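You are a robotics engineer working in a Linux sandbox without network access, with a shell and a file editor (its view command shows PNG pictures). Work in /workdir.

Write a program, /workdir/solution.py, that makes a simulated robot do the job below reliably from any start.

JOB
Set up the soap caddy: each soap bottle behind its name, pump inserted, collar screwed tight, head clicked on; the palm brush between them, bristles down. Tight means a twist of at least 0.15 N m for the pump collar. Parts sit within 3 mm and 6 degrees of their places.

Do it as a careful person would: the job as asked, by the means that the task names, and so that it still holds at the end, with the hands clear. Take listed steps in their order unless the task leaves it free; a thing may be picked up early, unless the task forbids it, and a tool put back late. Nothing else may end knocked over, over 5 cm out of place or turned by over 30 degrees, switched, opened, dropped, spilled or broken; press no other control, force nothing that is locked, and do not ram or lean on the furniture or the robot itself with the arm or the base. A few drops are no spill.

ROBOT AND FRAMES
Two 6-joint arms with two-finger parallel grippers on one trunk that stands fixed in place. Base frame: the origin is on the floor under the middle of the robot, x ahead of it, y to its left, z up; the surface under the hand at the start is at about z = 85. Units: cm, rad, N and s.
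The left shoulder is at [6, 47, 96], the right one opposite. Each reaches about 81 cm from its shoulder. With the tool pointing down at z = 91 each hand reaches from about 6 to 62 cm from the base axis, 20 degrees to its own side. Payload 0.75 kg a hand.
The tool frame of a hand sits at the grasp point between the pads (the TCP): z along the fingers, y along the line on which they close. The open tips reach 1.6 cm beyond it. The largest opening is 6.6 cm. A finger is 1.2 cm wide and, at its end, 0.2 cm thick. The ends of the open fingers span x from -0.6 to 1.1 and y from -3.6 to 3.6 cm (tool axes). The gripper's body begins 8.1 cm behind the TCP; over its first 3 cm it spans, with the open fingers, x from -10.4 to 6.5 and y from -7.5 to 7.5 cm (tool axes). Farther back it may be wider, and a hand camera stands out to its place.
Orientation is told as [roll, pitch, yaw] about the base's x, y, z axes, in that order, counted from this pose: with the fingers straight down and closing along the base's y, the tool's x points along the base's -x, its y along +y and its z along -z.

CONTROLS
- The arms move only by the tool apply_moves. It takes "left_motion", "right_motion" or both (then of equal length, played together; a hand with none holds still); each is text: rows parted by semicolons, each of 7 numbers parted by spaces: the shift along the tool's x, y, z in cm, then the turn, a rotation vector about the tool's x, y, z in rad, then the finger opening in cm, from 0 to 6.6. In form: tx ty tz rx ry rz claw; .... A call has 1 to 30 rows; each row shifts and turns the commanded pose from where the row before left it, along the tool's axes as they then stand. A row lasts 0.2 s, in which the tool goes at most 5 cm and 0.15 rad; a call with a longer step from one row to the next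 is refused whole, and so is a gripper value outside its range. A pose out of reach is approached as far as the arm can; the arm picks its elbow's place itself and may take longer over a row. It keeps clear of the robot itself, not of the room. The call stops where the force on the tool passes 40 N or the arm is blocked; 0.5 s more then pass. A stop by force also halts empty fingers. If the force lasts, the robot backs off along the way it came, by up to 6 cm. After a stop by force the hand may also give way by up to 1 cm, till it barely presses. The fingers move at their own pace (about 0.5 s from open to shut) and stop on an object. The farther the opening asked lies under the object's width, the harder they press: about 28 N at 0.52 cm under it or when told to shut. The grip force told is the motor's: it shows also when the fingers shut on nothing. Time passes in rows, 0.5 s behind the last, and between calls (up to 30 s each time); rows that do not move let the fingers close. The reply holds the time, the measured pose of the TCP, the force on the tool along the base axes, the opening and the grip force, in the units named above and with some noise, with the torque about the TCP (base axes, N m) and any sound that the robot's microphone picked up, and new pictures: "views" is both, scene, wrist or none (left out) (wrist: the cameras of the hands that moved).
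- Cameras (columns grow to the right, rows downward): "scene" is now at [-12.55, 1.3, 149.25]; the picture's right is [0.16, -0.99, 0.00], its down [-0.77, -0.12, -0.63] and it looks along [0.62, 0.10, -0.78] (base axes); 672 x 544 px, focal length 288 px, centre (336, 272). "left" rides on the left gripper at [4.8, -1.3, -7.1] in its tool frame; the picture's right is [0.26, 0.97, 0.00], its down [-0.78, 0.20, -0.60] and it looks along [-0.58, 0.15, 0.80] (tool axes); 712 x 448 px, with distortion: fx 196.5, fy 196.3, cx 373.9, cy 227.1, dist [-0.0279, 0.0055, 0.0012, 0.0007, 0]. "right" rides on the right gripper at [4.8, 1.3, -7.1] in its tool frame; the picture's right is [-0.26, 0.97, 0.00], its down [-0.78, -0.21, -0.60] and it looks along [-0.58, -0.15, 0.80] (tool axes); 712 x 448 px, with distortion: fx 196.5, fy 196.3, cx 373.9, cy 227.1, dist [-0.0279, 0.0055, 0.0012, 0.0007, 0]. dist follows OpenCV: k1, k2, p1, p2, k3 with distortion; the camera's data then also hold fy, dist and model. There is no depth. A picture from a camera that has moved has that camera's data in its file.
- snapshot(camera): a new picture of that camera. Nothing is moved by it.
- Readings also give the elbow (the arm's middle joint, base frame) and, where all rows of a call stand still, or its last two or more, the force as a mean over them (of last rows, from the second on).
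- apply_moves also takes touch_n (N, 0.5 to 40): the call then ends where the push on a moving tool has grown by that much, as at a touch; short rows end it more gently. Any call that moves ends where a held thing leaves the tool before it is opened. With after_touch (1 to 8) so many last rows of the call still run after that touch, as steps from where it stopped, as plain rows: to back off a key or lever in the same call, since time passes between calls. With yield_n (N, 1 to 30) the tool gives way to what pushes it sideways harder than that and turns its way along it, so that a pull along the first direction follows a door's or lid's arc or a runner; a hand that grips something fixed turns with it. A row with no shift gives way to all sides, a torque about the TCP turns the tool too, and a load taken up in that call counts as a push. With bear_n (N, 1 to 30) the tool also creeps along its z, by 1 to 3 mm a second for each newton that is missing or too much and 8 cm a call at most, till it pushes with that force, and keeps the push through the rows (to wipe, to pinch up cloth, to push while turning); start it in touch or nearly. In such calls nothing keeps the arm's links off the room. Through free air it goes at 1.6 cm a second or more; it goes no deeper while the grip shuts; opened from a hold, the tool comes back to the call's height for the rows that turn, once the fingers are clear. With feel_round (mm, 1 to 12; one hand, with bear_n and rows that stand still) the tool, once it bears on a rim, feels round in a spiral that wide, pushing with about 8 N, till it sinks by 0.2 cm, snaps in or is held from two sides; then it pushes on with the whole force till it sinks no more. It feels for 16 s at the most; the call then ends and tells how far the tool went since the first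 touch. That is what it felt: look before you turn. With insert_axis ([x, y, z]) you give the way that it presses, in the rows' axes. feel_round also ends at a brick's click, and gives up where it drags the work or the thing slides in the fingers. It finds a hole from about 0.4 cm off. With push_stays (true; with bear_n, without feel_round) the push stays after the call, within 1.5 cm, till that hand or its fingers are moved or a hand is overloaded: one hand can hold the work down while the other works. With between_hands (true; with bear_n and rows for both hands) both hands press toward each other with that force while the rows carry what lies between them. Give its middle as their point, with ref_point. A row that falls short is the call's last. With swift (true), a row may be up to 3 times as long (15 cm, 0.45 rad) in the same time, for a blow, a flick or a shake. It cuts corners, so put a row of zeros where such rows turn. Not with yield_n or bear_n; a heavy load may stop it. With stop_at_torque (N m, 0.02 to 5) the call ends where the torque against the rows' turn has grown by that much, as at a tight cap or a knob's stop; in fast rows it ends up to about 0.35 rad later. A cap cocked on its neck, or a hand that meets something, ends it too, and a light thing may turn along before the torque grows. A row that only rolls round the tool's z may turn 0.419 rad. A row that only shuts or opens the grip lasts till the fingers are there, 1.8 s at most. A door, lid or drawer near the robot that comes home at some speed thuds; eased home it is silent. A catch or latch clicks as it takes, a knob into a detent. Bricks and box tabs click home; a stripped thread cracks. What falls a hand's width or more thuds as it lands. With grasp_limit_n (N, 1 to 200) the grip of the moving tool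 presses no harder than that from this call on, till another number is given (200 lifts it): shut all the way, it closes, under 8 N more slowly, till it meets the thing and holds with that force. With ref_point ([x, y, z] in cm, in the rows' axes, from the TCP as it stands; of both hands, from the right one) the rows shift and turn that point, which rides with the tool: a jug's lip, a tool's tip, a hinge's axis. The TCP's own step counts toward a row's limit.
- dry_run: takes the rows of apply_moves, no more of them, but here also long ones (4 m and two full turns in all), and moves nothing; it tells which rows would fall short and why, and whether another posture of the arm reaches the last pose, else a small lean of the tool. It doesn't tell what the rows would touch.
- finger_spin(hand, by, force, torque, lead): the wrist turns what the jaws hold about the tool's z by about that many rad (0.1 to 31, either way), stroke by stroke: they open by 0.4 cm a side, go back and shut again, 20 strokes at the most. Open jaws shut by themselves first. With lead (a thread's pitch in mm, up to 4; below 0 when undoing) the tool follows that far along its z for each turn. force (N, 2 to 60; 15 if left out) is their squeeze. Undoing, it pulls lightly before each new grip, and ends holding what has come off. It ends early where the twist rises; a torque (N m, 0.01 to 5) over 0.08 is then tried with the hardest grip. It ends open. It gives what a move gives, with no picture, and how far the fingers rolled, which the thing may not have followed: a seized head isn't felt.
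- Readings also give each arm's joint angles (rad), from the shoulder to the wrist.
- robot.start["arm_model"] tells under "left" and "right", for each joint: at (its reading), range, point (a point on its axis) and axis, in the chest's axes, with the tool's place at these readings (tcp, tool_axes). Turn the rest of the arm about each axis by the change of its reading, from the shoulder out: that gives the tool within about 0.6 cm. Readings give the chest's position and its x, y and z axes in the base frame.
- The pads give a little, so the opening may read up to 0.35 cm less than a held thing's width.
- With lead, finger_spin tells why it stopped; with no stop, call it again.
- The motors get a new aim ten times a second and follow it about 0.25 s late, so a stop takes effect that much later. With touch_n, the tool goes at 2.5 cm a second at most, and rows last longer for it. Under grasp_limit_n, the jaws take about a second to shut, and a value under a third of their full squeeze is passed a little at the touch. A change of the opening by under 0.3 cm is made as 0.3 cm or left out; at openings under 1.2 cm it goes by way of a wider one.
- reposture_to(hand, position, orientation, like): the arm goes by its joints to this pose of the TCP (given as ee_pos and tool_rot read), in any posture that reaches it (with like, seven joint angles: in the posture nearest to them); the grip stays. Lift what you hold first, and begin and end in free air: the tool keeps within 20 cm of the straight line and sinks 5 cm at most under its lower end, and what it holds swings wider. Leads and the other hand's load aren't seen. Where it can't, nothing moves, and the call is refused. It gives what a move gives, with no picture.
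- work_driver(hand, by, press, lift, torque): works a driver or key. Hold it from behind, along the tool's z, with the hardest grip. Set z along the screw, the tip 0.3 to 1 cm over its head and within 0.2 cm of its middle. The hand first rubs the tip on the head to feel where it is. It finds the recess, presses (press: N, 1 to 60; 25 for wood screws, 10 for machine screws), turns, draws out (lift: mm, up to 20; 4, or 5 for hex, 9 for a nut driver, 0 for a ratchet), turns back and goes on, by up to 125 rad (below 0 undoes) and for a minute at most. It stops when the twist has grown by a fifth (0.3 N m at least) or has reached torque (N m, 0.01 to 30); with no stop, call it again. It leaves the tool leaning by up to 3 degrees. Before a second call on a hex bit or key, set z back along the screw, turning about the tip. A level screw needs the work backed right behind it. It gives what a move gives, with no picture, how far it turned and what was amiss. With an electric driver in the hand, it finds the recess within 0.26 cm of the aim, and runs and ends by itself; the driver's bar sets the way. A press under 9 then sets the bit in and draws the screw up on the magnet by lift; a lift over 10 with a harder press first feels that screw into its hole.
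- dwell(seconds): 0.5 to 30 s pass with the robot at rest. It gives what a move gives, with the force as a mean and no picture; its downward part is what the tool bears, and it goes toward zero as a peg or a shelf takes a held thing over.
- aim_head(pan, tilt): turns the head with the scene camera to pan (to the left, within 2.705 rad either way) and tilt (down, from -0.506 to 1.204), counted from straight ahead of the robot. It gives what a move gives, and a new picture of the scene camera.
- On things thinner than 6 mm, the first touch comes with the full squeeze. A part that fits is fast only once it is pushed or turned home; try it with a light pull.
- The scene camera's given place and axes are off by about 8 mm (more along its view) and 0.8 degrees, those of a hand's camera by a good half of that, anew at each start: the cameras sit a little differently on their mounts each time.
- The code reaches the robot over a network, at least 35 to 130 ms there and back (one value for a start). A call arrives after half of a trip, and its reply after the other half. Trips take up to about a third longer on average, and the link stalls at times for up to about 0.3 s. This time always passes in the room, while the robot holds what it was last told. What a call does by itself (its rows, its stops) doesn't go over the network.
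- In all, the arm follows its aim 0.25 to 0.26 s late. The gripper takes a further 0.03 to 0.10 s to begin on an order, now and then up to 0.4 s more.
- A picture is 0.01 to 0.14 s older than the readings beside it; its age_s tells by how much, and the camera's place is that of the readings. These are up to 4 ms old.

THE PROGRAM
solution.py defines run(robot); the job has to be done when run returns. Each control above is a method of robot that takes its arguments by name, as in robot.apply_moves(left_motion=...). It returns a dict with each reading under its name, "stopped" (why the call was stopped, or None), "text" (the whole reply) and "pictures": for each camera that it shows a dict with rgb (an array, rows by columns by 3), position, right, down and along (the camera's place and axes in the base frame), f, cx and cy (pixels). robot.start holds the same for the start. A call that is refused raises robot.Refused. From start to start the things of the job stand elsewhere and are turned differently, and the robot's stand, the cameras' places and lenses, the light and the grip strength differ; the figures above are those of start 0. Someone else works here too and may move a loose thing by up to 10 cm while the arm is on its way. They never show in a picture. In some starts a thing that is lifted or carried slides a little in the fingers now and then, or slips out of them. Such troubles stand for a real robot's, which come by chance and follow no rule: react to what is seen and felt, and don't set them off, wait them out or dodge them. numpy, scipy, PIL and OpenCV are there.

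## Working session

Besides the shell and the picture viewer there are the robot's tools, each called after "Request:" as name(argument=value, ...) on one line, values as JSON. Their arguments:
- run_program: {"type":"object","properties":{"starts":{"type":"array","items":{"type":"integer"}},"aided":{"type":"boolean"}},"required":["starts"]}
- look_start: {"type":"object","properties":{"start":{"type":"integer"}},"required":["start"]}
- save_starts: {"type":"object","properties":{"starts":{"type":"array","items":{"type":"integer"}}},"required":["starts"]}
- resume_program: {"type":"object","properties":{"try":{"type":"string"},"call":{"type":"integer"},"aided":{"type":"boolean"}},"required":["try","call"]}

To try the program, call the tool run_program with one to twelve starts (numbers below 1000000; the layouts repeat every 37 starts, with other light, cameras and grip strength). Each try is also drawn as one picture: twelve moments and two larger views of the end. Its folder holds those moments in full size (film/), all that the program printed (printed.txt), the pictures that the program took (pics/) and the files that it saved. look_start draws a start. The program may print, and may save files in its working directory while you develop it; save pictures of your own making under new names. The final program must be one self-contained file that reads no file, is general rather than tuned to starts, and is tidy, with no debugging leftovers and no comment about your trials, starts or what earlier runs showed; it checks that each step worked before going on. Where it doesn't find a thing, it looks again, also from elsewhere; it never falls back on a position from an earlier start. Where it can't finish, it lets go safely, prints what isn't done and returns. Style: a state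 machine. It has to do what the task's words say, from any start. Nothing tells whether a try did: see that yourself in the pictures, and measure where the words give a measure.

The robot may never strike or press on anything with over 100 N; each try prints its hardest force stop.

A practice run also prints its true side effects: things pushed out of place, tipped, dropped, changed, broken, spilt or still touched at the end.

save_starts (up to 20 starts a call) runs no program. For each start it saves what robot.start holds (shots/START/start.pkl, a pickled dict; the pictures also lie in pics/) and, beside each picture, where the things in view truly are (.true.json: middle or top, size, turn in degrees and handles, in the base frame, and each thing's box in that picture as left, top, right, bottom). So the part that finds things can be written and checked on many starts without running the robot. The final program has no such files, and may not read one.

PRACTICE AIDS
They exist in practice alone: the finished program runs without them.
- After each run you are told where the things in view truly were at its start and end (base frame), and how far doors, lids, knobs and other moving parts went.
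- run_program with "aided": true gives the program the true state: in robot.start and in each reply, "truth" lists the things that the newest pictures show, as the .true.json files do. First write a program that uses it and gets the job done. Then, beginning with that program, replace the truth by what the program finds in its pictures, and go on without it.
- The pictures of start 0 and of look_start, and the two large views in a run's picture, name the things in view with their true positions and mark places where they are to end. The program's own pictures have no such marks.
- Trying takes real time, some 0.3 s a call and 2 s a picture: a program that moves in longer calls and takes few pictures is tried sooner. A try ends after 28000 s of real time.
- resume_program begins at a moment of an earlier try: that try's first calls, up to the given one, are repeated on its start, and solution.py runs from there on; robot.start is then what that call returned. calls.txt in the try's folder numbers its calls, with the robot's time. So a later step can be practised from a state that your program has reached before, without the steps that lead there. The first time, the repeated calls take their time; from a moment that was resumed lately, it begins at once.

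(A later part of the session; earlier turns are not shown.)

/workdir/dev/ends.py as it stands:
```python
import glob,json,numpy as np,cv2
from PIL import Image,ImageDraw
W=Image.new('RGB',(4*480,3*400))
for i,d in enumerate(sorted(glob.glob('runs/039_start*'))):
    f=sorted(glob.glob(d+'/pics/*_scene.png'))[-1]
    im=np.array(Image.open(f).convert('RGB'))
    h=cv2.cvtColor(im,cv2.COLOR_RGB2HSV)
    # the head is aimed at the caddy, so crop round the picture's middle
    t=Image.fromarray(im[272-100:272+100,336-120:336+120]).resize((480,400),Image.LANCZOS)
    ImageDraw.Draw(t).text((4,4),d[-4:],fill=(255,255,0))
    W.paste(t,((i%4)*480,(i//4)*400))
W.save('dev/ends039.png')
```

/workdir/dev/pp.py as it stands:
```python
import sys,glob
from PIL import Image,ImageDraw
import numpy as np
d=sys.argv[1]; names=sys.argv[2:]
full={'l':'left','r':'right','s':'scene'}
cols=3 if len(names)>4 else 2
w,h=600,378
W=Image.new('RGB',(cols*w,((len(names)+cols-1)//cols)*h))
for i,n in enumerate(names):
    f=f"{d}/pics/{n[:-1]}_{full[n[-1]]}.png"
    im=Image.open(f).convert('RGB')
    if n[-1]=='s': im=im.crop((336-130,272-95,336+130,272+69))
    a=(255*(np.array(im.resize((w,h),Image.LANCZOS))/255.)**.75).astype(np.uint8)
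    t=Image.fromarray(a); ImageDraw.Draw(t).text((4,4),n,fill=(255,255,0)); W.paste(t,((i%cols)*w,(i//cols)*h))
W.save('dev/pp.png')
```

Request:
run_program(starts=[1080,1081,1082,1083,1084,1085,1086,1088,1089,1090,1092,1093])

```text
start 1080: the program ran to its end; ended at 1180 s after 626 calls; force stops 0; side effects: none; picture: runs/059_start1080/film.png
truly, at the start (base frame, cm): soap caddy middle [43.3, 4.7, 86.5], turned 90.0 degrees; dish soap bottle middle [36.4, 28.9, 90.8], turned -68.0 degrees; pump insert middle [44.0, -14.6, 91.9], turned -94.0 degrees; hand soap bottle middle [44.8, 25.0, 90.8], turned -66.0 degrees; pump insert middle [43.6, -20.2, 91.9], turned -94.0 degrees; palm brush middle [52.7, -18.6, 88.7], turned -30.0 degrees; pump collar middle [35.8, 11.6, 85.9], turned -59.0 degrees; pump head middle [35.0, 2.8, 86.1], turned -89.0 degrees; pump collar middle [33.9, 19.9, 85.9], turned -80.0 degrees; pump head middle [32.0, -7.0, 86.1], turned -107.0 degrees; pump stand middle [43.8, -17.4, 89.7], turned -94.0 degrees; scrubbing brush middle [60.7, 28.1, 89.2], turned -20.0 degrees
truly, at the end (base frame, cm): soap caddy middle [43.3, 4.6, 86.5], turned 89.0 degrees; dish soap bottle middle [43.1, -2.9, 91.6], turned -96.0 degrees; hand soap bottle middle [43.3, 12.1, 91.6], turned 35.0 degrees; pump insert middle [43.2, -2.9, 94.9], turned -78.0 degrees; palm brush middle [43.4, 4.5, 89.5], turned -129.0 degrees; pump collar middle [43.3, 12.1, 97.1], turned -72.0 degrees; pump head middle [42.7, -1.9, 100.9], turned -150.0 degrees; pump collar middle [43.1, -2.9, 97.1], turned -11.0 degrees; pump head middle [42.7, 13.0, 100.9], turned -141.0 degrees; pump stand middle [43.1, -17.2, 89.7], turned -99.0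 degrees; sink stopper middle [59.0, 40.0, 86.9], turned -90.0 degrees; scrubbing brush middle [60.7, 28.1, 89.2], turned -20.0 degrees
truly, parts that move: rice cooker heat dial turns from 210 (shut) to 0 (open) degrees: 210 at the start, 210 to 210 on the way, 210 at the end; left store cupboard door turns from 0 (shut) to 108 (open) degrees: 0 at the start, 0 to 0 on the way, 0 at the end; right store cupboard door turns from 0 (shut) to 108 (open) degrees: 0 at the start, 0 to 0 on the way, 0 at the end; green box clasp turns from 0 (shut) to 150 (open) degrees: 150 at the start, 150 to 150 on the way, 150 at the end; green box clasp turns from 0 (shut) to 150 (open) degrees: 150 at the start, 150 to 150 on the way, 150 at the end; green box clasp turns from 0 (shut) to 150 (open) degrees: 14 at the start, 14 to 14 on the way, 14 at the end
Setback in PICK: the head is not where it was seen
Setback in PICK: the brush is not where it was seen

start 1081: the program ran to its end; ended at 928 s after 568 calls; force stops 0; side effects: none; picture: runs/059_start1081/film.png
truly, at the start (base frame, cm): soap caddy middle [46.0, 9.7, 86.5], turned -94.0 degrees; dish soap bottle middle [44.6, 45.2, 90.8], turned -52.0 degrees; pump insert middle [41.5, -10.0, 91.9], turned -80.0 degrees; hand soap bottle middle [45.2, 28.2, 90.8], turned -86.0 degrees; pump insert middle [42.5, -15.5, 91.9], turned -80.0 degrees; palm brush middle [34.3, -10.8, 88.7], turned 90.0 degrees; pump collar middle [32.4, 17.4, 85.9], turned -3.0 degrees; pump head middle [37.3, 9.4, 86.1], turned -90.0 degrees; pump collar middle [37.2, 24.6, 85.9], turned -91.0 degrees; pump head middle [34.7, 0.1, 86.1], turned 23.0 degrees; pump stand middle [42.0, -12.8, 89.7], turned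 -80.0 degrees; scrubbing brush middle [60.7, 33.1, 89.2], turned -20.0 degrees
truly, at the end (base frame, cm): soap caddy middle [46.0, 9.6, 86.5], turned -94.0 degrees; dish soap bottle middle [46.6, 17.2, 91.6], turned -89.0 degrees; hand soap bottle middle [45.5, 2.1, 91.6], turned -111.0 degrees; pump insert middle [45.5, 2.2, 94.9], turned -155.0 degrees; palm brush middle [46.0, 9.6, 89.5], turned 130.0 degrees; pump collar middle [46.6, 17.2, 97.1], turned -10.0 degrees; pump head middle [45.6, 17.9, 100.9], turned -130.0 degrees; pump collar middle [45.5, 2.1, 97.1], turned -93.0 degrees; pump head middle [46.3, 1.3, 100.9], turned 40.0 degrees; scrubbing brush middle [60.7, 33.1, 89.2], turned -20.0 degrees; sink stopper middle [59.0, 45.0, 86.9], turned -90.0 degrees; pump stand middle [42.0, -12.7, 89.7], turned -80.0 degrees
truly, parts that move: rice cooker heat dial turns from 210 (shut) to 0 (open) degrees: 210 at the start, 210 to 210 on the way, 210 at the end; left store cupboard door turns from 0 (shut) to 108 (open) degrees: 0 at the start, 0 to 0 on the way, 0 at the end; right store cupboard door turns from 0 (shut) to 108 (open) degrees: 0 at the start, 0 to 0 on the way, 0 at the end

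start 1082: the program ran to its end; ended at 1204 s after 681 calls; force stops 0; side effects: none; picture: runs/059_start1082/film.png
truly, at the start (base frame, cm): soap caddy middle [49.2, -3.5, 86.5], turned -88.0 degrees; dish soap bottle middle [46.7, 32.7, 90.8], turned -103.0 degrees; pump insert middle [51.7, -19.6, 91.9], turned -72.0 degrees; hand soap bottle middle [43.7, 15.6, 90.8], turned 154.0 degrees; pump insert middle [53.5, -24.9, 91.9], turned -72.0 degrees; palm brush middle [37.8, -30.7, 88.7], turned 130.0 degrees; pump collar middle [40.8, 1.3, 85.9], turned -101.0 degrees; pump head middle [37.4, -4.6, 86.1], turned -66.0 degrees; pump collar middle [36.1, 8.0, 85.9], turned -125.0 degrees; pump head middle [40.0, -16.3, 86.1], turned -161.0 degrees; pump stand middle [52.6, -22.3, 89.7], turned -72.0 degrees; scrubbing brush middle [65.7, 18.1, 89.2], turned -20.0 degrees
truly, at the end (base frame, cm): soap caddy middle [49.2, -3.3, 86.5], turned -88.0 degrees; dish soap bottle middle [49.1, 4.1, 91.6], turned -134.0 degrees; pump insert middle [49.1, 4.2, 94.9], turned -26.0 degrees; hand soap bottle middle [49.5, -10.9, 91.6], turned 165.0 degrees; pump insert middle [49.6, -10.8, 94.9], turned -47.0 degrees; palm brush middle [49.4, -3.3, 89.5], turned 134.0 degrees; pump collar middle [49.1, 4.1, 97.1], turned -123.0 degrees; pump head middle [47.9, 4.6, 100.9], turned -110.0 degrees; pump collar middle [49.5, -10.9, 97.1], turned -175.0 degrees; pump head middle [48.8, -11.8, 100.9], turned -40.0 degrees; pump stand middle [52.6, -22.3, 89.7], turned -72.0 degrees
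truly, parts that move: rice cooker heat dial turns from 210 (shut) to 0 (open) degrees: 210 at the start, 210 to 210 on the way, 210 at the end; left store cupboard door turns from 0 (shut) to 108 (open) degrees: 0 at the start, 0 to 0 on the way, 0 at the end; right store cupboard door turns from 0 (shut) to 108 (open) degrees: 0 at the start, 0 to 0 on the way, 0 at the end
Setback in CARRY: stopped in row 1 (right hand): the held thing left the tool; the commanded pose is now the measured one

start 1083: the program ran to its end; ended at 951 s after 584 calls; force stops 0; side effects: none; picture: runs/059_start1083/film.png
truly, at the start (base frame, cm): soap caddy middle [48.0, 2.2, 86.5], turned -90.0 degrees; dish soap bottle middle [32.3, 23.8, 90.8], turned 95.0 degrees; pump insert middle [42.7, -19.1, 91.9], turned -89.0 degrees; hand soap bottle middle [46.4, 17.6, 90.8], turned -89.0 degrees; pump insert middle [42.8, -24.7, 91.9], turned -89.0 degrees; palm brush middle [52.2, -30.1, 88.7], turned -177.0 degrees; pump collar middle [34.4, 5.8, 85.9], turned -119.0 degrees; pump head middle [34.9, -4.9, 86.1], turned 83.0 degrees; pump collar middle [38.9, 20.2, 85.9], turned -92.0 degrees; pump head middle [32.1, -12.2, 86.1], turned -122.0 degrees; pump stand middle [42.7, -21.9, 89.7], turned -89.0 degrees; scrubbing brush middle [60.7, 23.1, 89.2], turned -20.0 degrees; dish cloth middle [66.2, -3.2, 85.3], its own corners [[52.5, 9.0, 85.5], [53.8, -15.9, 85.3], [78.8, -14.9, 85.5], [77.7, 10.0, 85.4]], 100% lying open
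truly, at the end (base frame, cm): soap caddy middle [48.0, 2.2, 86.5], turned -90.0 degrees; dish soap bottle middle [48.0, 9.7, 91.6], turned 95.0 degrees; pump insert middle [47.9, 9.7, 94.9], turned 10.0 degrees; hand soap bottle middle [48.0, -5.4, 91.6], turned -117.0 degrees; pump insert middle [48.0, -5.4, 94.9], turned -72.0 degrees; palm brush middle [48.1, 2.3, 89.5], turned 75.0 degrees; pump collar middle [48.0, 9.7, 97.1], turned -122.0 degrees; pump head middle [48.9, 9.1, 100.8], turned 61.0 degrees; pump collar middle [48.0, -5.4, 97.1], turned 132.0 degrees; pump head middle [47.2, -6.3, 100.9], turned -40.0 degrees; pump stand middle [42.6, -21.9, 89.7], turned -90.0 degrees; sink stopper middle [59.0, 35.0, 86.9], turned -90.0 degrees; scrubbing brush middle [60.7, 23.1, 89.2], turned -20.0 degrees
truly, parts that move: rice cooker heat dial turns from 210 (shut) to 0 (open) degrees: 210 at the start, 210 to 210 on the way, 210 at the end; left store cupboard door turns from 0 (shut) to 108 (open) degrees: 0 at the start, 0 to 0 on the way, 0 at the end; right store cupboard door turns from 0 (shut) to 108 (open) degrees: 0 at the start, 0 to 0 on the way, 0 at the end

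start 1084: the program ran to its end; ended at 902 s after 532 calls; force stops 0; side effects: none; picture: runs/059_start1084/film.png
truly, at the start (base frame, cm): soap caddy middle [44.3, -1.3, 86.5], turned -92.0 degrees; dish soap bottle middle [40.3, 31.8, 90.8], turned 50.0 degrees; pump insert middle [46.5, -21.5, 91.9], turned -68.0 degrees; hand soap bottle middle [46.2, 15.9, 90.8], turned -69.0 degrees; pump insert middle [48.5, -26.7, 91.9], turned -68.0 degrees; palm brush middle [33.0, -19.5, 88.7], turned 24.0 degrees; pump collar middle [32.8, 7.7, 85.9], turned -87.0 degrees; pump head middle [34.4, -3.6, 86.1], turned -100.0 degrees; pump collar middle [35.7, 17.7, 85.9], turned 137.0 degrees; pump head middle [32.2, -11.2, 86.1], turned -68.0 degrees; pump stand middle [47.5, -24.1, 89.7], turned -68.0 degrees; scrubbing brush middle [60.7, 23.1, 89.2], turned -20.0 degrees
truly, at the end (base frame, cm): soap caddy middle [44.1, -1.3, 86.5], turned -93.0 degrees; dish soap bottle middle [44.6, 6.2, 91.6], turned 6.0 degrees; pump insert middle [44.5, 6.2, 94.9], turned -130.0 degrees; hand soap bottle middle [43.7, -8.8, 91.6], turned -100.0 degrees; pump insert middle [43.7, -8.8, 94.9], turned -54.0 degrees; palm brush middle [44.2, -1.4, 89.5], turned 74.0 degrees; pump collar middle [44.6, 6.2, 97.1], turned -92.0 degrees; pump head middle [43.6, 7.0, 100.9], turned -131.0 degrees; pump collar middle [43.7, -8.8, 97.1], turned -172.0 degrees; pump head middle [43.1, -9.8, 100.9], turned -29.0 degrees; pump stand middle [47.3, -24.2, 89.7], turned -68.0 degrees; sink stopper middle [59.0, 35.0, 86.9], turned -90.0 degrees; scrubbing brush middle [60.7, 23.1, 89.2], turned -20.0 degrees
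truly, parts that move: rice cooker heat dial turns from 210 (shut) to 0 (open) degrees: 210 at the start, 210 to 210 on the way, 210 at the end; left store cupboard door turns from 0 (shut) to 108 (open) degrees: 0 at the start, 0 to 0 on the way, 0 at the end; right store cupboard door turns from 0 (shut) to 108 (open) degrees: 0 at the start, 0 to 0 on the way, 0 at the end

start 1085: the program ran to its end; ended at 971 s after 582 calls; force stops 0; side effects: none; picture: runs/059_start1085/film.png
truly, at the start (base frame, cm): soap caddy middle [45.8, 9.3, 86.5], turned -103.0 degrees; dish soap bottle middle [38.4, 36.3, 90.8], turned 48.0 degrees; pump insert middle [34.5, -10.7, 91.9], turned -61.0 degrees; hand soap bottle middle [41.2, 27.2, 90.8], turned 165.0 degrees; pump insert middle [37.3, -15.6, 91.9], turned -61.0 degrees; palm brush middle [54.9, -15.1, 88.7], turned 3.0 degrees; pump collar middle [32.0, 8.9, 85.9], turned -119.0 degrees; pump head middle [34.5, 1.2, 86.1], turned -106.0 degrees; pump collar middle [33.6, 19.6, 85.9], turned -71.0 degrees; pump head middle [35.3, -3.9, 86.1], turned -95.0 degrees; pump stand middle [35.9, -13.2, 89.7], turned -61.0 degrees; scrubbing brush middle [60.7, 28.1, 89.2], turned -20.0 degrees; sink stopper middle [59.0, 40.0, 86.9], turned -90.0 degrees; dish cloth middle [66.2, 1.8, 85.3], its own corners [[52.5, 14.0, 85.5], [53.8, -10.9, 85.3], [78.8, -10.0, 85.5], [77.7, 15.0, 85.4]], 100% lying open
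truly, at the end (base frame, cm): soap caddy middle [45.8, 9.3, 86.5], turned -104.0 degrees; dish soap bottle middle [47.6, 16.7, 91.6], turned 27.0 degrees; pump insert middle [47.6, 16.6, 94.9], turned -43.0 degrees; hand soap bottle middle [44.1, 2.1, 91.6], turned 142.0 degrees; pump insert middle [44.0, 2.2, 94.9], turned -64.0 degrees; palm brush middle [45.9, 9.3, 89.5], turned 75.0 degrees; pump collar middle [47.6, 16.7, 97.1], turned -114.0 degrees; pump head middle [46.6, 17.2, 100.9], turned -120.0 degrees; pump collar middle [44.1, 2.1, 97.1], turned -71.0 degrees; pump head middle [42.9, 2.6, 100.9], turned -110.0 degrees; pump stand middle [35.8, -13.2, 89.7], turned -62.0 degrees; sink stopper middle [59.0, 40.0, 86.9], turned -90.0 degrees; scrubbing brush middle [60.7, 28.1, 89.2], turned -20.0 degrees
truly, parts that move: rice cooker heat dial turns from 210 (shut) to 0 (open) degrees: 210 at the start, 210 to 210 on the way, 210 at the end; left store cupboard door turns from 0 (shut) to 108 (open) degrees: 0 at the start, 0 to 0 on the way, 0 at the end; right store cupboard door turns from 0 (shut) to 108 (open) degrees: 0 at the start, 0 to 0 on the way, 0 at the end

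start 1086: the program ran to its end; ended at 968 s after 597 calls; force stops 0; side effects: none; picture: runs/059_start1086/film.png
truly, at the start (base frame, cm): soap caddy middle [50.2, 7.6, 86.5], turned -95.0 degrees; dish soap bottle middle [41.4, 33.4, 90.8], turned 25.0 degrees; pump insert middle [54.5, -11.1, 91.9], turned -103.0 degrees; hand soap bottle middle [51.2, 24.8, 90.8], turned -90.0 degrees; pump insert middle [53.2, -16.6, 91.9], turned -103.0 degrees; palm brush middle [37.8, -16.3, 88.7], turned 32.0 degrees; pump collar middle [36.2, 12.4, 85.9], turned 179.0 degrees; pump head middle [39.4, 2.3, 86.1], turned 64.0 degrees; pump collar middle [41.8, 17.6, 85.9], turned 74.0 degrees; pump head middle [40.6, -9.0, 86.1], turned -171.0 degrees; pump stand middle [53.9, -13.8, 89.7], turned -103.0 degrees; scrubbing brush middle [65.7, 28.1, 89.2], turned -20.0 degrees; sink stopper middle [64.0, 40.0, 86.9], turned -90.0 degrees
truly, at the end (base frame, cm): soap caddy middle [49.9, 7.4, 86.5], turned -95.0 degrees; dish soap bottle middle [50.7, 14.8, 91.6], turned 10.0 degrees; pump insert middle [50.7, 14.9, 94.9], turned -80.0 degrees; hand soap bottle middle [49.2, 0.0, 91.6], turned -112.0 degrees; pump insert middle [49.2, 0.0, 94.9], turned -121.0 degrees; palm brush middle [50.0, 7.5, 89.5], turned 80.0 degrees; pump collar middle [49.2, 0.0, 97.1], turned 151.0 degrees; pump head middle [51.9, 14.7, 100.9], turned 80.0 degrees; pump collar middle [50.7, 14.8, 97.1], turned 67.0 degrees; pump head middle [48.6, 1.0, 100.9], turned -150.0 degrees; sink stopper middle [64.0, 40.0, 86.9], turned -90.0 degrees; scrubbing brush middle [65.7, 28.1, 89.2], turned -20.0 degrees
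truly, parts that move: rice cooker heat dial turns from 210 (shut) to 0 (open) degrees: 210 at the start, 210 to 210 on the way, 210 at the end; left store cupboard door turns from 0 (shut) to 108 (open) degrees: 0 at the start, 0 to 0 on the way, 0 at the end; right store cupboard door turns from 0 (shut) to 108 (open) degrees: 0 at the start, 0 to 0 on the way, 0 at the end

start 1088: the program ran to its end; ended at 1038 s after 614 calls; force stops 0; side effects: none; picture: runs/059_start1088/film.png
truly, at the start (base frame, cm): soap caddy middle [45.0, 9.8, 86.5], turned -77.0 degrees; dish soap bottle middle [39.9, 41.1, 90.8], turned -106.0 degrees; pump insert middle [48.0, -9.9, 91.9], turned -92.0 degrees; hand soap bottle middle [40.5, 32.5, 90.8], turned -64.0 degrees; pump insert middle [47.7, -15.5, 91.9], turned -92.0 degrees; palm brush middle [35.1, -12.9, 88.7], turned 156.0 degrees; pump collar middle [32.1, 16.6, 85.9], turned -168.0 degrees; pump head middle [34.3, 9.8, 86.1], turned -55.0 degrees; pump collar middle [31.7, 24.8, 85.9], turned -163.0 degrees; pump head middle [33.5, 1.8, 86.1], turned -101.0 degrees; pump stand middle [47.9, -12.7, 89.7], turned -92.0 degrees; scrubbing brush middle [60.7, 33.1, 89.2], turned -20.0 degrees; dish cloth middle [66.2, 6.8, 85.3], its own corners [[52.5, 19.0, 85.5], [53.8, -5.9, 85.3], [78.8, -5.0, 85.5], [77.7, 20.0, 85.4]], 100% lying open; sink stopper middle [59.0, 45.0, 86.9], turned -90.0 degrees
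truly, at the end (base frame, cm): soap caddy middle [44.8, 9.6, 86.5], turned -79.0 degrees; dish soap bottle middle [43.3, 16.8, 91.6], turned -135.0 degrees; pump insert middle [43.3, 16.9, 94.9], turned -171.0 degrees; hand soap bottle middle [46.3, 2.1, 91.6], turned -84.0 degrees; pump insert middle [46.4, 2.2, 94.9], turned -115.0 degrees; palm brush middle [45.0, 9.5, 89.5], turned -115.0 degrees; pump collar middle [43.3, 16.8, 97.1], turned -176.0 degrees; pump head middle [45.5, 1.4, 100.9], turned -49.0 degrees; pump collar middle [46.3, 2.1, 97.1], turned -50.0 degrees; pump head middle [42.5, 17.8, 100.9], turned -140.0 degrees; scrubbing brush middle [60.7, 33.1, 89.2], turned -20.0 degrees; sink stopper middle [59.0, 45.0, 86.9], turned -90.0 degrees; pump stand middle [47.7, -12.5, 89.7], turned -93.0 degrees
truly, parts that move: rice cooker heat dial turns from 210 (shut) to 0 (open) degrees: 210 at the start, 210 to 210 on the way, 210 at the end; left store cupboard door turns from 0 (shut) to 108 (open) degrees: 0 at the start, 0 to 0 on the way, 0 at the end; right store cupboard door turns from 0 (shut) to 108 (open) degrees: 0 at the start, 0 to 0 on the way, 0 at the end

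start 1089: the program ran to its end; ended at 1023 s after 592 calls; force stops 0; side effects: none; picture: runs/059_start1089/film.png
truly, at the start (base frame, cm): soap caddy middle [50.7, 4.3, 86.5], turned -104.0 degrees; dish soap bottle middle [40.5, 43.9, 90.8], turned 73.0 degrees; pump insert middle [56.9, -16.3, 91.9], turned -115.0 degrees; hand soap bottle middle [50.4, 21.7, 90.8], turned -98.0 degrees; pump insert middle [54.5, -21.4, 91.9], turned -115.0 degrees; palm brush middle [45.2, -14.6, 88.7], turned -10.0 degrees; pump collar middle [37.6, 16.2, 85.9], turned 154.0 degrees; pump head middle [36.9, 4.3, 86.1], turned -65.0 degrees; pump collar middle [42.1, 28.3, 85.9], turned 61.0 degrees; pump head middle [40.2, -4.5, 86.1], turned -88.0 degrees; pump stand middle [55.7, -18.9, 89.7], turned -115.0 degrees
truly, at the end (base frame, cm): soap caddy middle [50.7, 4.0, 86.5], turned -104.0 degrees; dish soap bottle middle [52.4, 11.3, 91.6], turned 32.0 degrees; pump insert middle [48.9, -3.2, 94.9], turned -99.0 degrees; hand soap bottle middle [48.9, -3.2, 91.6], turned -135.0 degrees; pump insert middle [52.5, 11.4, 94.9], turned -77.0 degrees; palm brush middle [50.8, 4.0, 89.5], turned 10.0 degrees; pump collar middle [52.4, 11.3, 97.1], turned 140.0 degrees; pump head middle [51.6, 12.2, 100.9], turned -131.0 degrees; pump collar middle [48.9, -3.2, 97.1], turned -93.0 degrees; pump head middle [48.2, -4.2, 100.9], turned -40.0 degrees; pump stand middle [55.6, -18.9, 89.7], turned -114.0 degrees; sink stopper middle [64.0, 40.0, 86.9], turned -90.0 degrees; scrubbing brush middle [65.7, 28.1, 89.2], turned -20.0 degrees
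truly, parts that move: rice cooker heat dial turns from 210 (shut) to 0 (open) degrees: 210 at the start, 210 to 210 on the way, 210 at the end; left store cupboard door turns from 0 (shut) to 108 (open) degrees: 0 at the start, 0 to 0 on the way, 0 at the end; right store cupboard door turns from 0 (shut) to 108 (open) degrees: 0 at the start, 0 to 0 on the way, 0 at the end

start 1090: the program ran to its end; ended at 1456 s after 602 calls; force stops 0; side effects: sc hand on the floor; picture: runs/059_start1090/film.png
truly, at the start (base frame, cm): soap caddy middle [50.5, 15.5, 86.5], turned -96.0 degrees; dish soap bottle middle [38.7, 41.7, 90.8], turned -36.0 degrees; pump insert middle [49.8, -7.5, 91.9], turned -91.0 degrees; hand soap bottle middle [47.5, 33.9, 90.8], turned 100.0 degrees; pump insert middle [49.6, -13.1, 91.9], turned -91.0 degrees; palm brush middle [37.1, -11.8, 88.7], turned 50.0 degrees; pump collar middle [39.3, 14.7, 85.9], turned -104.0 degrees; pump head middle [39.5, 4.0, 86.1], turned -88.0 degrees; pump collar middle [36.2, 29.3, 85.9], turned -130.0 degrees; pump head middle [38.2, -2.2, 86.1], turned 164.0 degrees; pump stand middle [49.7, -10.3, 89.7], turned -91.0 degrees; scrubbing brush middle [65.7, 33.1, 89.2], turned -20.0 degrees; sink stopper middle [64.0, 45.0, 86.9], turned -90.0 degrees
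truly, at the end (base frame, cm): soap caddy middle [50.5, 15.5, 86.5], turned -96.0 degrees; dish soap bottle middle [51.4, 22.9, 91.6], turned 54.0 degrees; pump insert middle [51.4, 22.8, 94.9], turned -25.0 degrees; pump insert middle [49.5, -13.2, 91.9], turned -90.0 degrees; palm brush middle [37.1, -11.8, 88.7], turned 50.0 degrees; pump collar middle [39.3, 14.7, 85.9], turned -104.0 degrees; pump head middle [39.5, 4.0, 86.1], turned -88.0 degrees; pump collar middle [51.4, 22.9, 97.1], turned 138.0 degrees; pump head middle [38.2, -2.2, 86.1], turned 164.0 degrees; scrubbing brush middle [65.7, 33.1, 89.2], turned -20.0 degrees; sink stopper middle [64.0, 45.0, 86.9], turned -90.0 degrees; pump stand middle [49.5, -10.4, 89.7], turned -90.0 degrees
truly, parts that move: rice cooker heat dial turns from 210 (shut) to 0 (open) degrees: 210 at the start, 210 to 210 on the way, 210 at the end; left store cupboard door turns from 0 (shut) to 108 (open) degrees: 0 at the start, 0 to 0 on the way, 0 at the end
Setback in CARRY: stopped in row 7 (left hand): the held thing left the tool; the commanded pose is now the measured one
Setback in SEEK: no hand bottle is in sight
Setback in SEEK: no hand bottle is in sight
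Not done: seat the hand bottle
Not done: seat the insert of the hand bottle
Not done: seat the collar of the hand bottle
Not done: tighten the collar of the hand bottle
Not done: seat the head of the dish bottle
Not done: click the head of the dish bottle
Not done: seat the head of the hand bottle
Not done: click the head of the hand bottle
Not done: seat the brush

start 1092: the program ran to its end; ended at 978 s after 580 calls; force stops 0; side effects: none; picture: runs/059_start1092/film.png
truly, at the start (base frame, cm): soap caddy middle [46.9, 7.6, 86.5], turned -94.0 degrees; dish soap bottle middle [40.3, 40.2, 90.8], turned 63.0 degrees; pump insert middle [34.5, -11.3, 91.9], turned -57.0 degrees; hand soap bottle middle [36.7, 24.5, 90.8], turned -74.0 degrees; pump insert middle [37.5, -15.9, 91.9], turned -57.0 degrees; palm brush middle [48.1, -24.6, 88.7], turned 70.0 degrees; pump collar middle [31.6, 9.4, 85.9], turned 52.0 degrees; pump head middle [32.3, 1.2, 86.1], turned -102.0 degrees; pump collar middle [38.9, 13.4, 85.9], turned -79.0 degrees; pump head middle [36.5, -3.8, 86.1], turned -84.0 degrees; pump stand middle [36.0, -13.6, 89.7], turned -57.0 degrees; scrubbing brush middle [60.7, 28.1, 89.2], turned -20.0 degrees
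truly, at the end (base frame, cm): soap caddy middle [46.5, 7.4, 86.5], turned -96.0 degrees; dish soap bottle middle [47.4, 14.9, 91.6], turned 25.0 degrees; pump insert middle [47.3, 14.9, 94.9], turned -55.0 degrees; hand soap bottle middle [45.7, -0.2, 91.6], turned -88.0 degrees; pump insert middle [45.6, -0.1, 94.9], turned -59.0 degrees; palm brush middle [46.4, 7.4, 89.5], turned 40.0 degrees; pump collar middle [47.4, 14.9, 97.1], turned 53.0 degrees; pump head middle [46.4, 15.6, 100.9], turned -131.0 degrees; pump collar middle [45.7, -0.2, 97.1], turned -119.0 degrees; pump head middle [44.5, 0.4, 100.9], turned -111.0 degrees; pump stand middle [36.1, -13.6, 89.7], turned -57.0 degrees; sink stopper middle [59.0, 40.0, 86.9], turned -90.0 degrees; scrubbing brush middle [60.7, 28.1, 89.2], turned -20.0 degrees
truly, parts that move: rice cooker heat dial turns from 210 (shut) to 0 (open) degrees: 210 at the start, 210 to 210 on the way, 210 at the end; right store cupboard door turns from 0 (shut) to 108 (open) degrees: 0 at the start, 0 to 0 on the way, 0 at the end
Setback in SCREW: the collar does not get tight

start 1093: the program ran to its end; ended at 1445 s after 766 calls; force stops 0; side effects: none; picture: runs/059_start1093/film.png
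truly, at the start (base frame, cm): soap caddy middle [45.0, 10.7, 86.5], turned -94.0 degrees; dish soap bottle middle [35.5, 45.0, 90.8], turned 117.0 degrees; pump insert middle [44.5, -7.4, 91.9], turned -71.0 degrees; hand soap bottle middle [32.0, 35.4, 90.8], turned 60.0 degrees; pump insert middle [46.3, -12.7, 91.9], turned -71.0 degrees; palm brush middle [33.8, -4.4, 88.7], turned 20.0 degrees; pump collar middle [36.6, 15.5, 85.9], turned -92.0 degrees; pump head middle [30.8, 14.0, 86.1], turned -93.0 degrees; pump collar middle [38.5, 27.0, 85.9], turned -66.0 degrees; pump head middle [32.2, 8.4, 86.1], turned -70.0 degrees; pump stand middle [45.4, -10.1, 89.7], turned -71.0 degrees; scrubbing brush middle [60.7, 33.1, 89.2], turned -20.0 degrees; dish cloth middle [66.2, 6.8, 85.3], its own corners [[52.5, 19.0, 85.5], [53.8, -5.9, 85.3], [78.8, -5.0, 85.5], [77.7, 20.0, 85.4]], 100% lying open; sink stopper middle [59.0, 45.0, 86.9], turned -90.0 degrees
truly, at the end (base frame, cm): soap caddy middle [45.1, 10.4, 86.5], turned -94.0 degrees; dish soap bottle middle [45.5, 17.9, 91.6], turned 88.0 degrees; hand soap bottle middle [44.6, 2.9, 91.6], turned 42.0 degrees; pump insert middle [44.5, 2.9, 94.9], turned -37.0 degrees; palm brush middle [45.2, 10.4, 89.5], turned -112.0 degrees; pump collar middle [45.5, 17.9, 97.1], turned -123.0 degrees; pump head middle [44.6, 18.5, 100.9], turned -119.0 degrees; pump collar middle [44.6, 2.9, 97.1], turned -66.0 degrees; pump head middle [43.7, 3.8, 100.9], turned -140.0 degrees; scrubbing brush middle [60.7, 33.1, 89.2], turned -20.0 degrees; sink stopper middle [59.0, 45.0, 86.9], turned -90.0 degrees; pump stand middle [45.2, -10.0, 89.7], turned -71.0 degrees
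truly, parts that move: rice cooker heat dial turns from 210 (shut) to 0 (open) degrees: 210 at the start, 210 to 210 on the way, 210 at the end; left store cupboard door turns from 0 (shut) to 108 (open) degrees: 0 at the start, 0 to 0 on the way, 0 at the end; right store cupboard door turns from 0 (shut) to 108 (open) degrees: 0 at the start, 0 to 0 on the way, 0 at the end
Setback in SEAT: the brush has slid far in the fingers
Setback in CARRY: stopped in row 4 (left hand): the held thing left the tool; the commanded pose is now the measured one
```

```bash
cd /workdir && for s in 1090 1092; do ls runs/059_start$s/pics/*.png | sed 's/.*\///; s/.png//; s/_left/l/; s/_right/r/; s/_scene/s/' | tail -n +23 | head -100 | tr '\n' ' '; echo; python3 - <<EOF
L=[l.split() for l in open('runs/059_start$s/calls.txt')]
print([(l[0],l[1]) for l in L if l[3]!='apply_moves'])
EOF
done
```

```text
057s 058s 060l 062l 066l 071l 074l 077l 079l 092l 095s 097l 100l 103l 106l 110l 112l 115l 139l 142s 144l 147l 150l 153l 158l 166l 170s 172l 174l 177l 182l 185l 187l 189l 206l 210s 214r 221l 285s 287l 289l 292l 295l 298l 300l 303l 315l 318s 320l 322l 325l 328l 335s 337l 339l 341l 343l 346l 348l 351l 353l 357l 360l 362l 364l 366l 368l 371l 373l 375l 377l 380l 384l 387r 390r 393r 395r 398l 400l 402l 404l 407l 409l 412l 414l 416l 418l 420l 423l 426r 429r 431r 433r 437l 439l 441l 444l 446s 448l 451l 
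[('3', '6.4'), ('43', '110.9'), ('44', '116.5'), ('76', '159.3'), ('118', '222.2'), ('143', '271.1'), ('180', '319.5'), ('248', '463.5'), ('280', '507.9'), ('297', '531.6'), ('400', '850.9'), ('500', '1147.1')]
059s 060s 062l 064l 068l 071l 075l 078l 080l 095l 098s 100l 102l 106l 110l 114l 116l 119l 144l 148s 150l 152l 156l 160l 163l 165l 168l 183l 186s 190r 199l 274s 276l 278l 281l 284l 287l 289l 292l 304l 307s 309r 311r 314r 317r 320r 322r 344r 348s 350r 352r 355r 358r 361r 363r 365r 382r 385s 387r 394l 495s 497r 502l 520s 522l 524l 527l 530l 533l 535l 537l 552l 556s 558l 560l 563l 566l 569l 571l 573l 588l 592s 596r 598r 601r 604r 609r 611r 613r 626r 630s 
[('3', '6.8'), ('44', '109.2'), ('45', '114.3'), ('78', '157.9'), ('122', '220.7'), ('157', '266.9'), ('237', '426.4'), ('269', '469.6'), ('308', '522.6'), ('344', '572.8'), ('449', '783.8'), ('473', '831.4'), ('508', '875.8'), ('543', '922.6'), ('580', '978.3')]
```

```bash
cd /workdir && python3 dev/pp.py runs/059_start1090 318s 322l 325l 328l 335s 337l && cp dev/pp.png dev/pp1.png && python3 dev/pp.py runs/059_start1092 382r 387r 394l 495s 497r 502l; sed -n 280,297p runs/059_start1090/calls.txt | tr '\n' ';'
```

```text
280 507.9 s snapshot;281 510.9 s apply_moves;282 511.7 s apply_moves;283 514.4 s apply_moves;284 515.2 s apply_moves;285 516.2 s apply_moves;286 517.5 s apply_moves;287 518.3 s apply_moves;288 520.0 s apply_moves;289 521.3 s apply_moves;290 522.1 s apply_moves;291 523.4 s apply_moves;292 526.0 s apply_moves;293 526.9 s apply_moves;294 528.3 s apply_moves;295 529.6 s apply_moves;296 531.6 s apply_moves;297 531.6 s snapshot;
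```

View /workdir/dev/pp1.png

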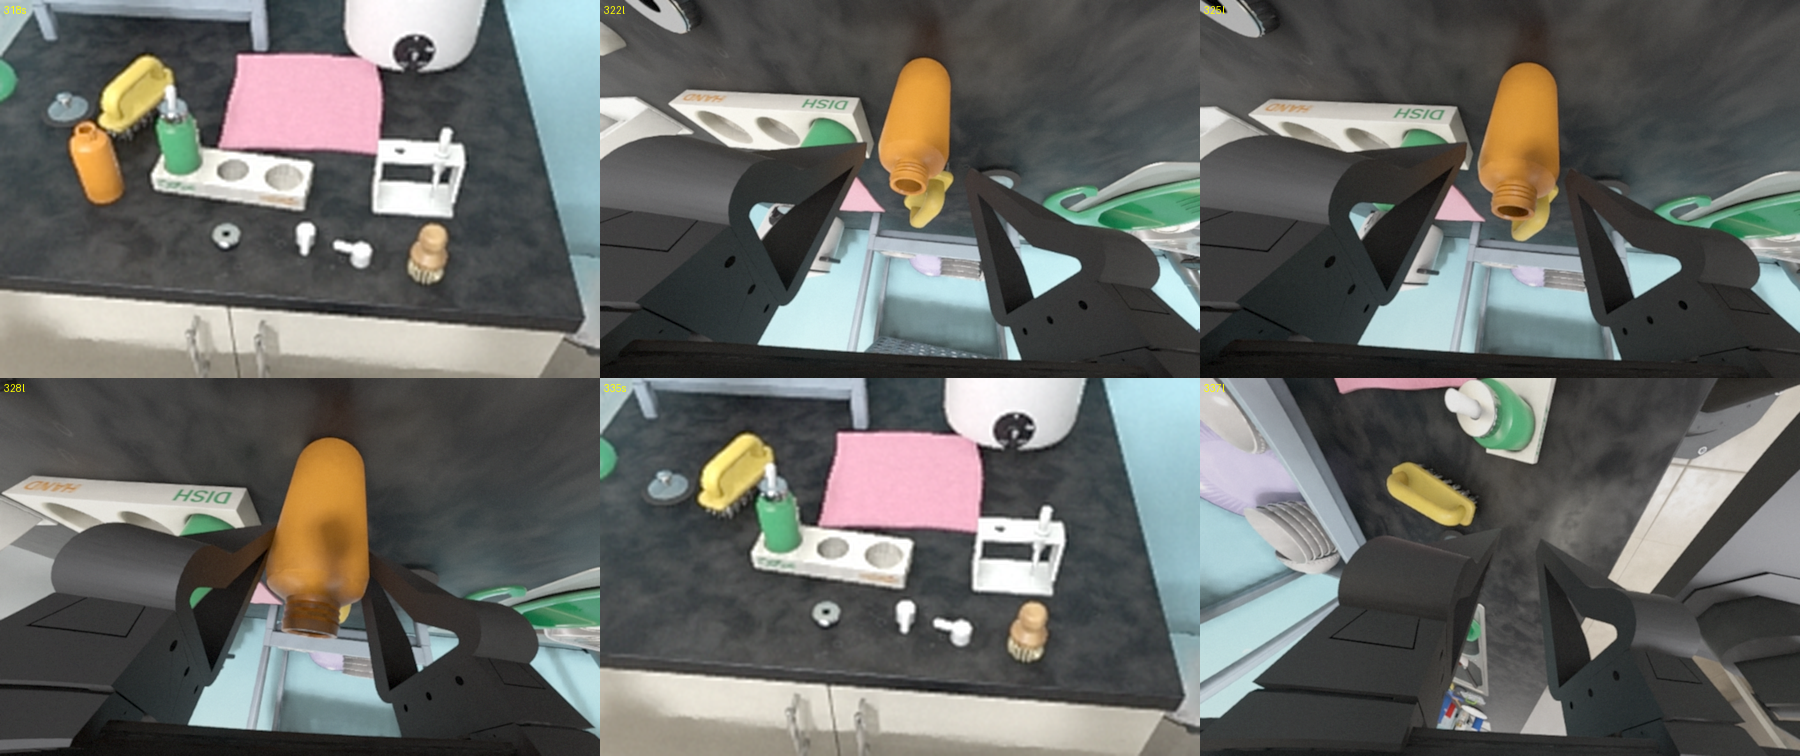

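View /workdir/dev/pp.png

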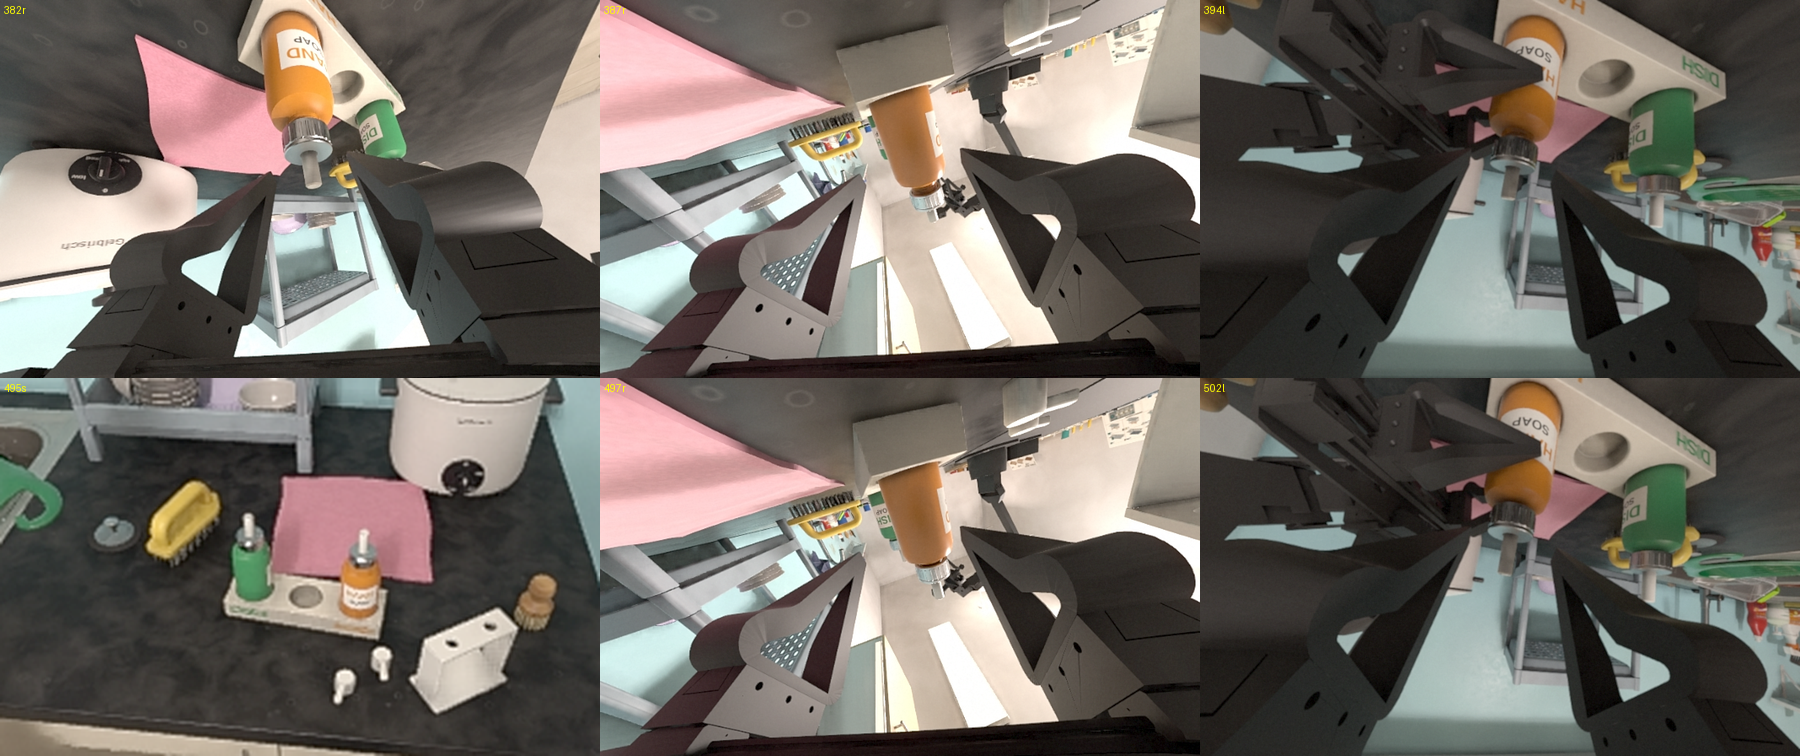

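```bash
cd /workdir && md5sum solution.py dev/final_v5.py && wc -l solution.py && ls runs | tail -15 && sed 's/039/059/g' dev/ends.py | python3 && ls -la dev/ends059.png
```

```text
e63334227ca8814724e070e369c61d71  solution.py
e63334227ca8814724e070e369c61d71  dev/final_v5.py
2383 solution.py
057_start35
057_start5
058_start1071
059_start1080
059_start1081
059_start1082
059_start1083
059_start1084
059_start1085
059_start1086
059_start1088
059_start1089
059_start1090
059_start1092
059_start1093
-rw-r--r-- 1 agent agent 2461300 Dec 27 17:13 dev/ends059.png
```

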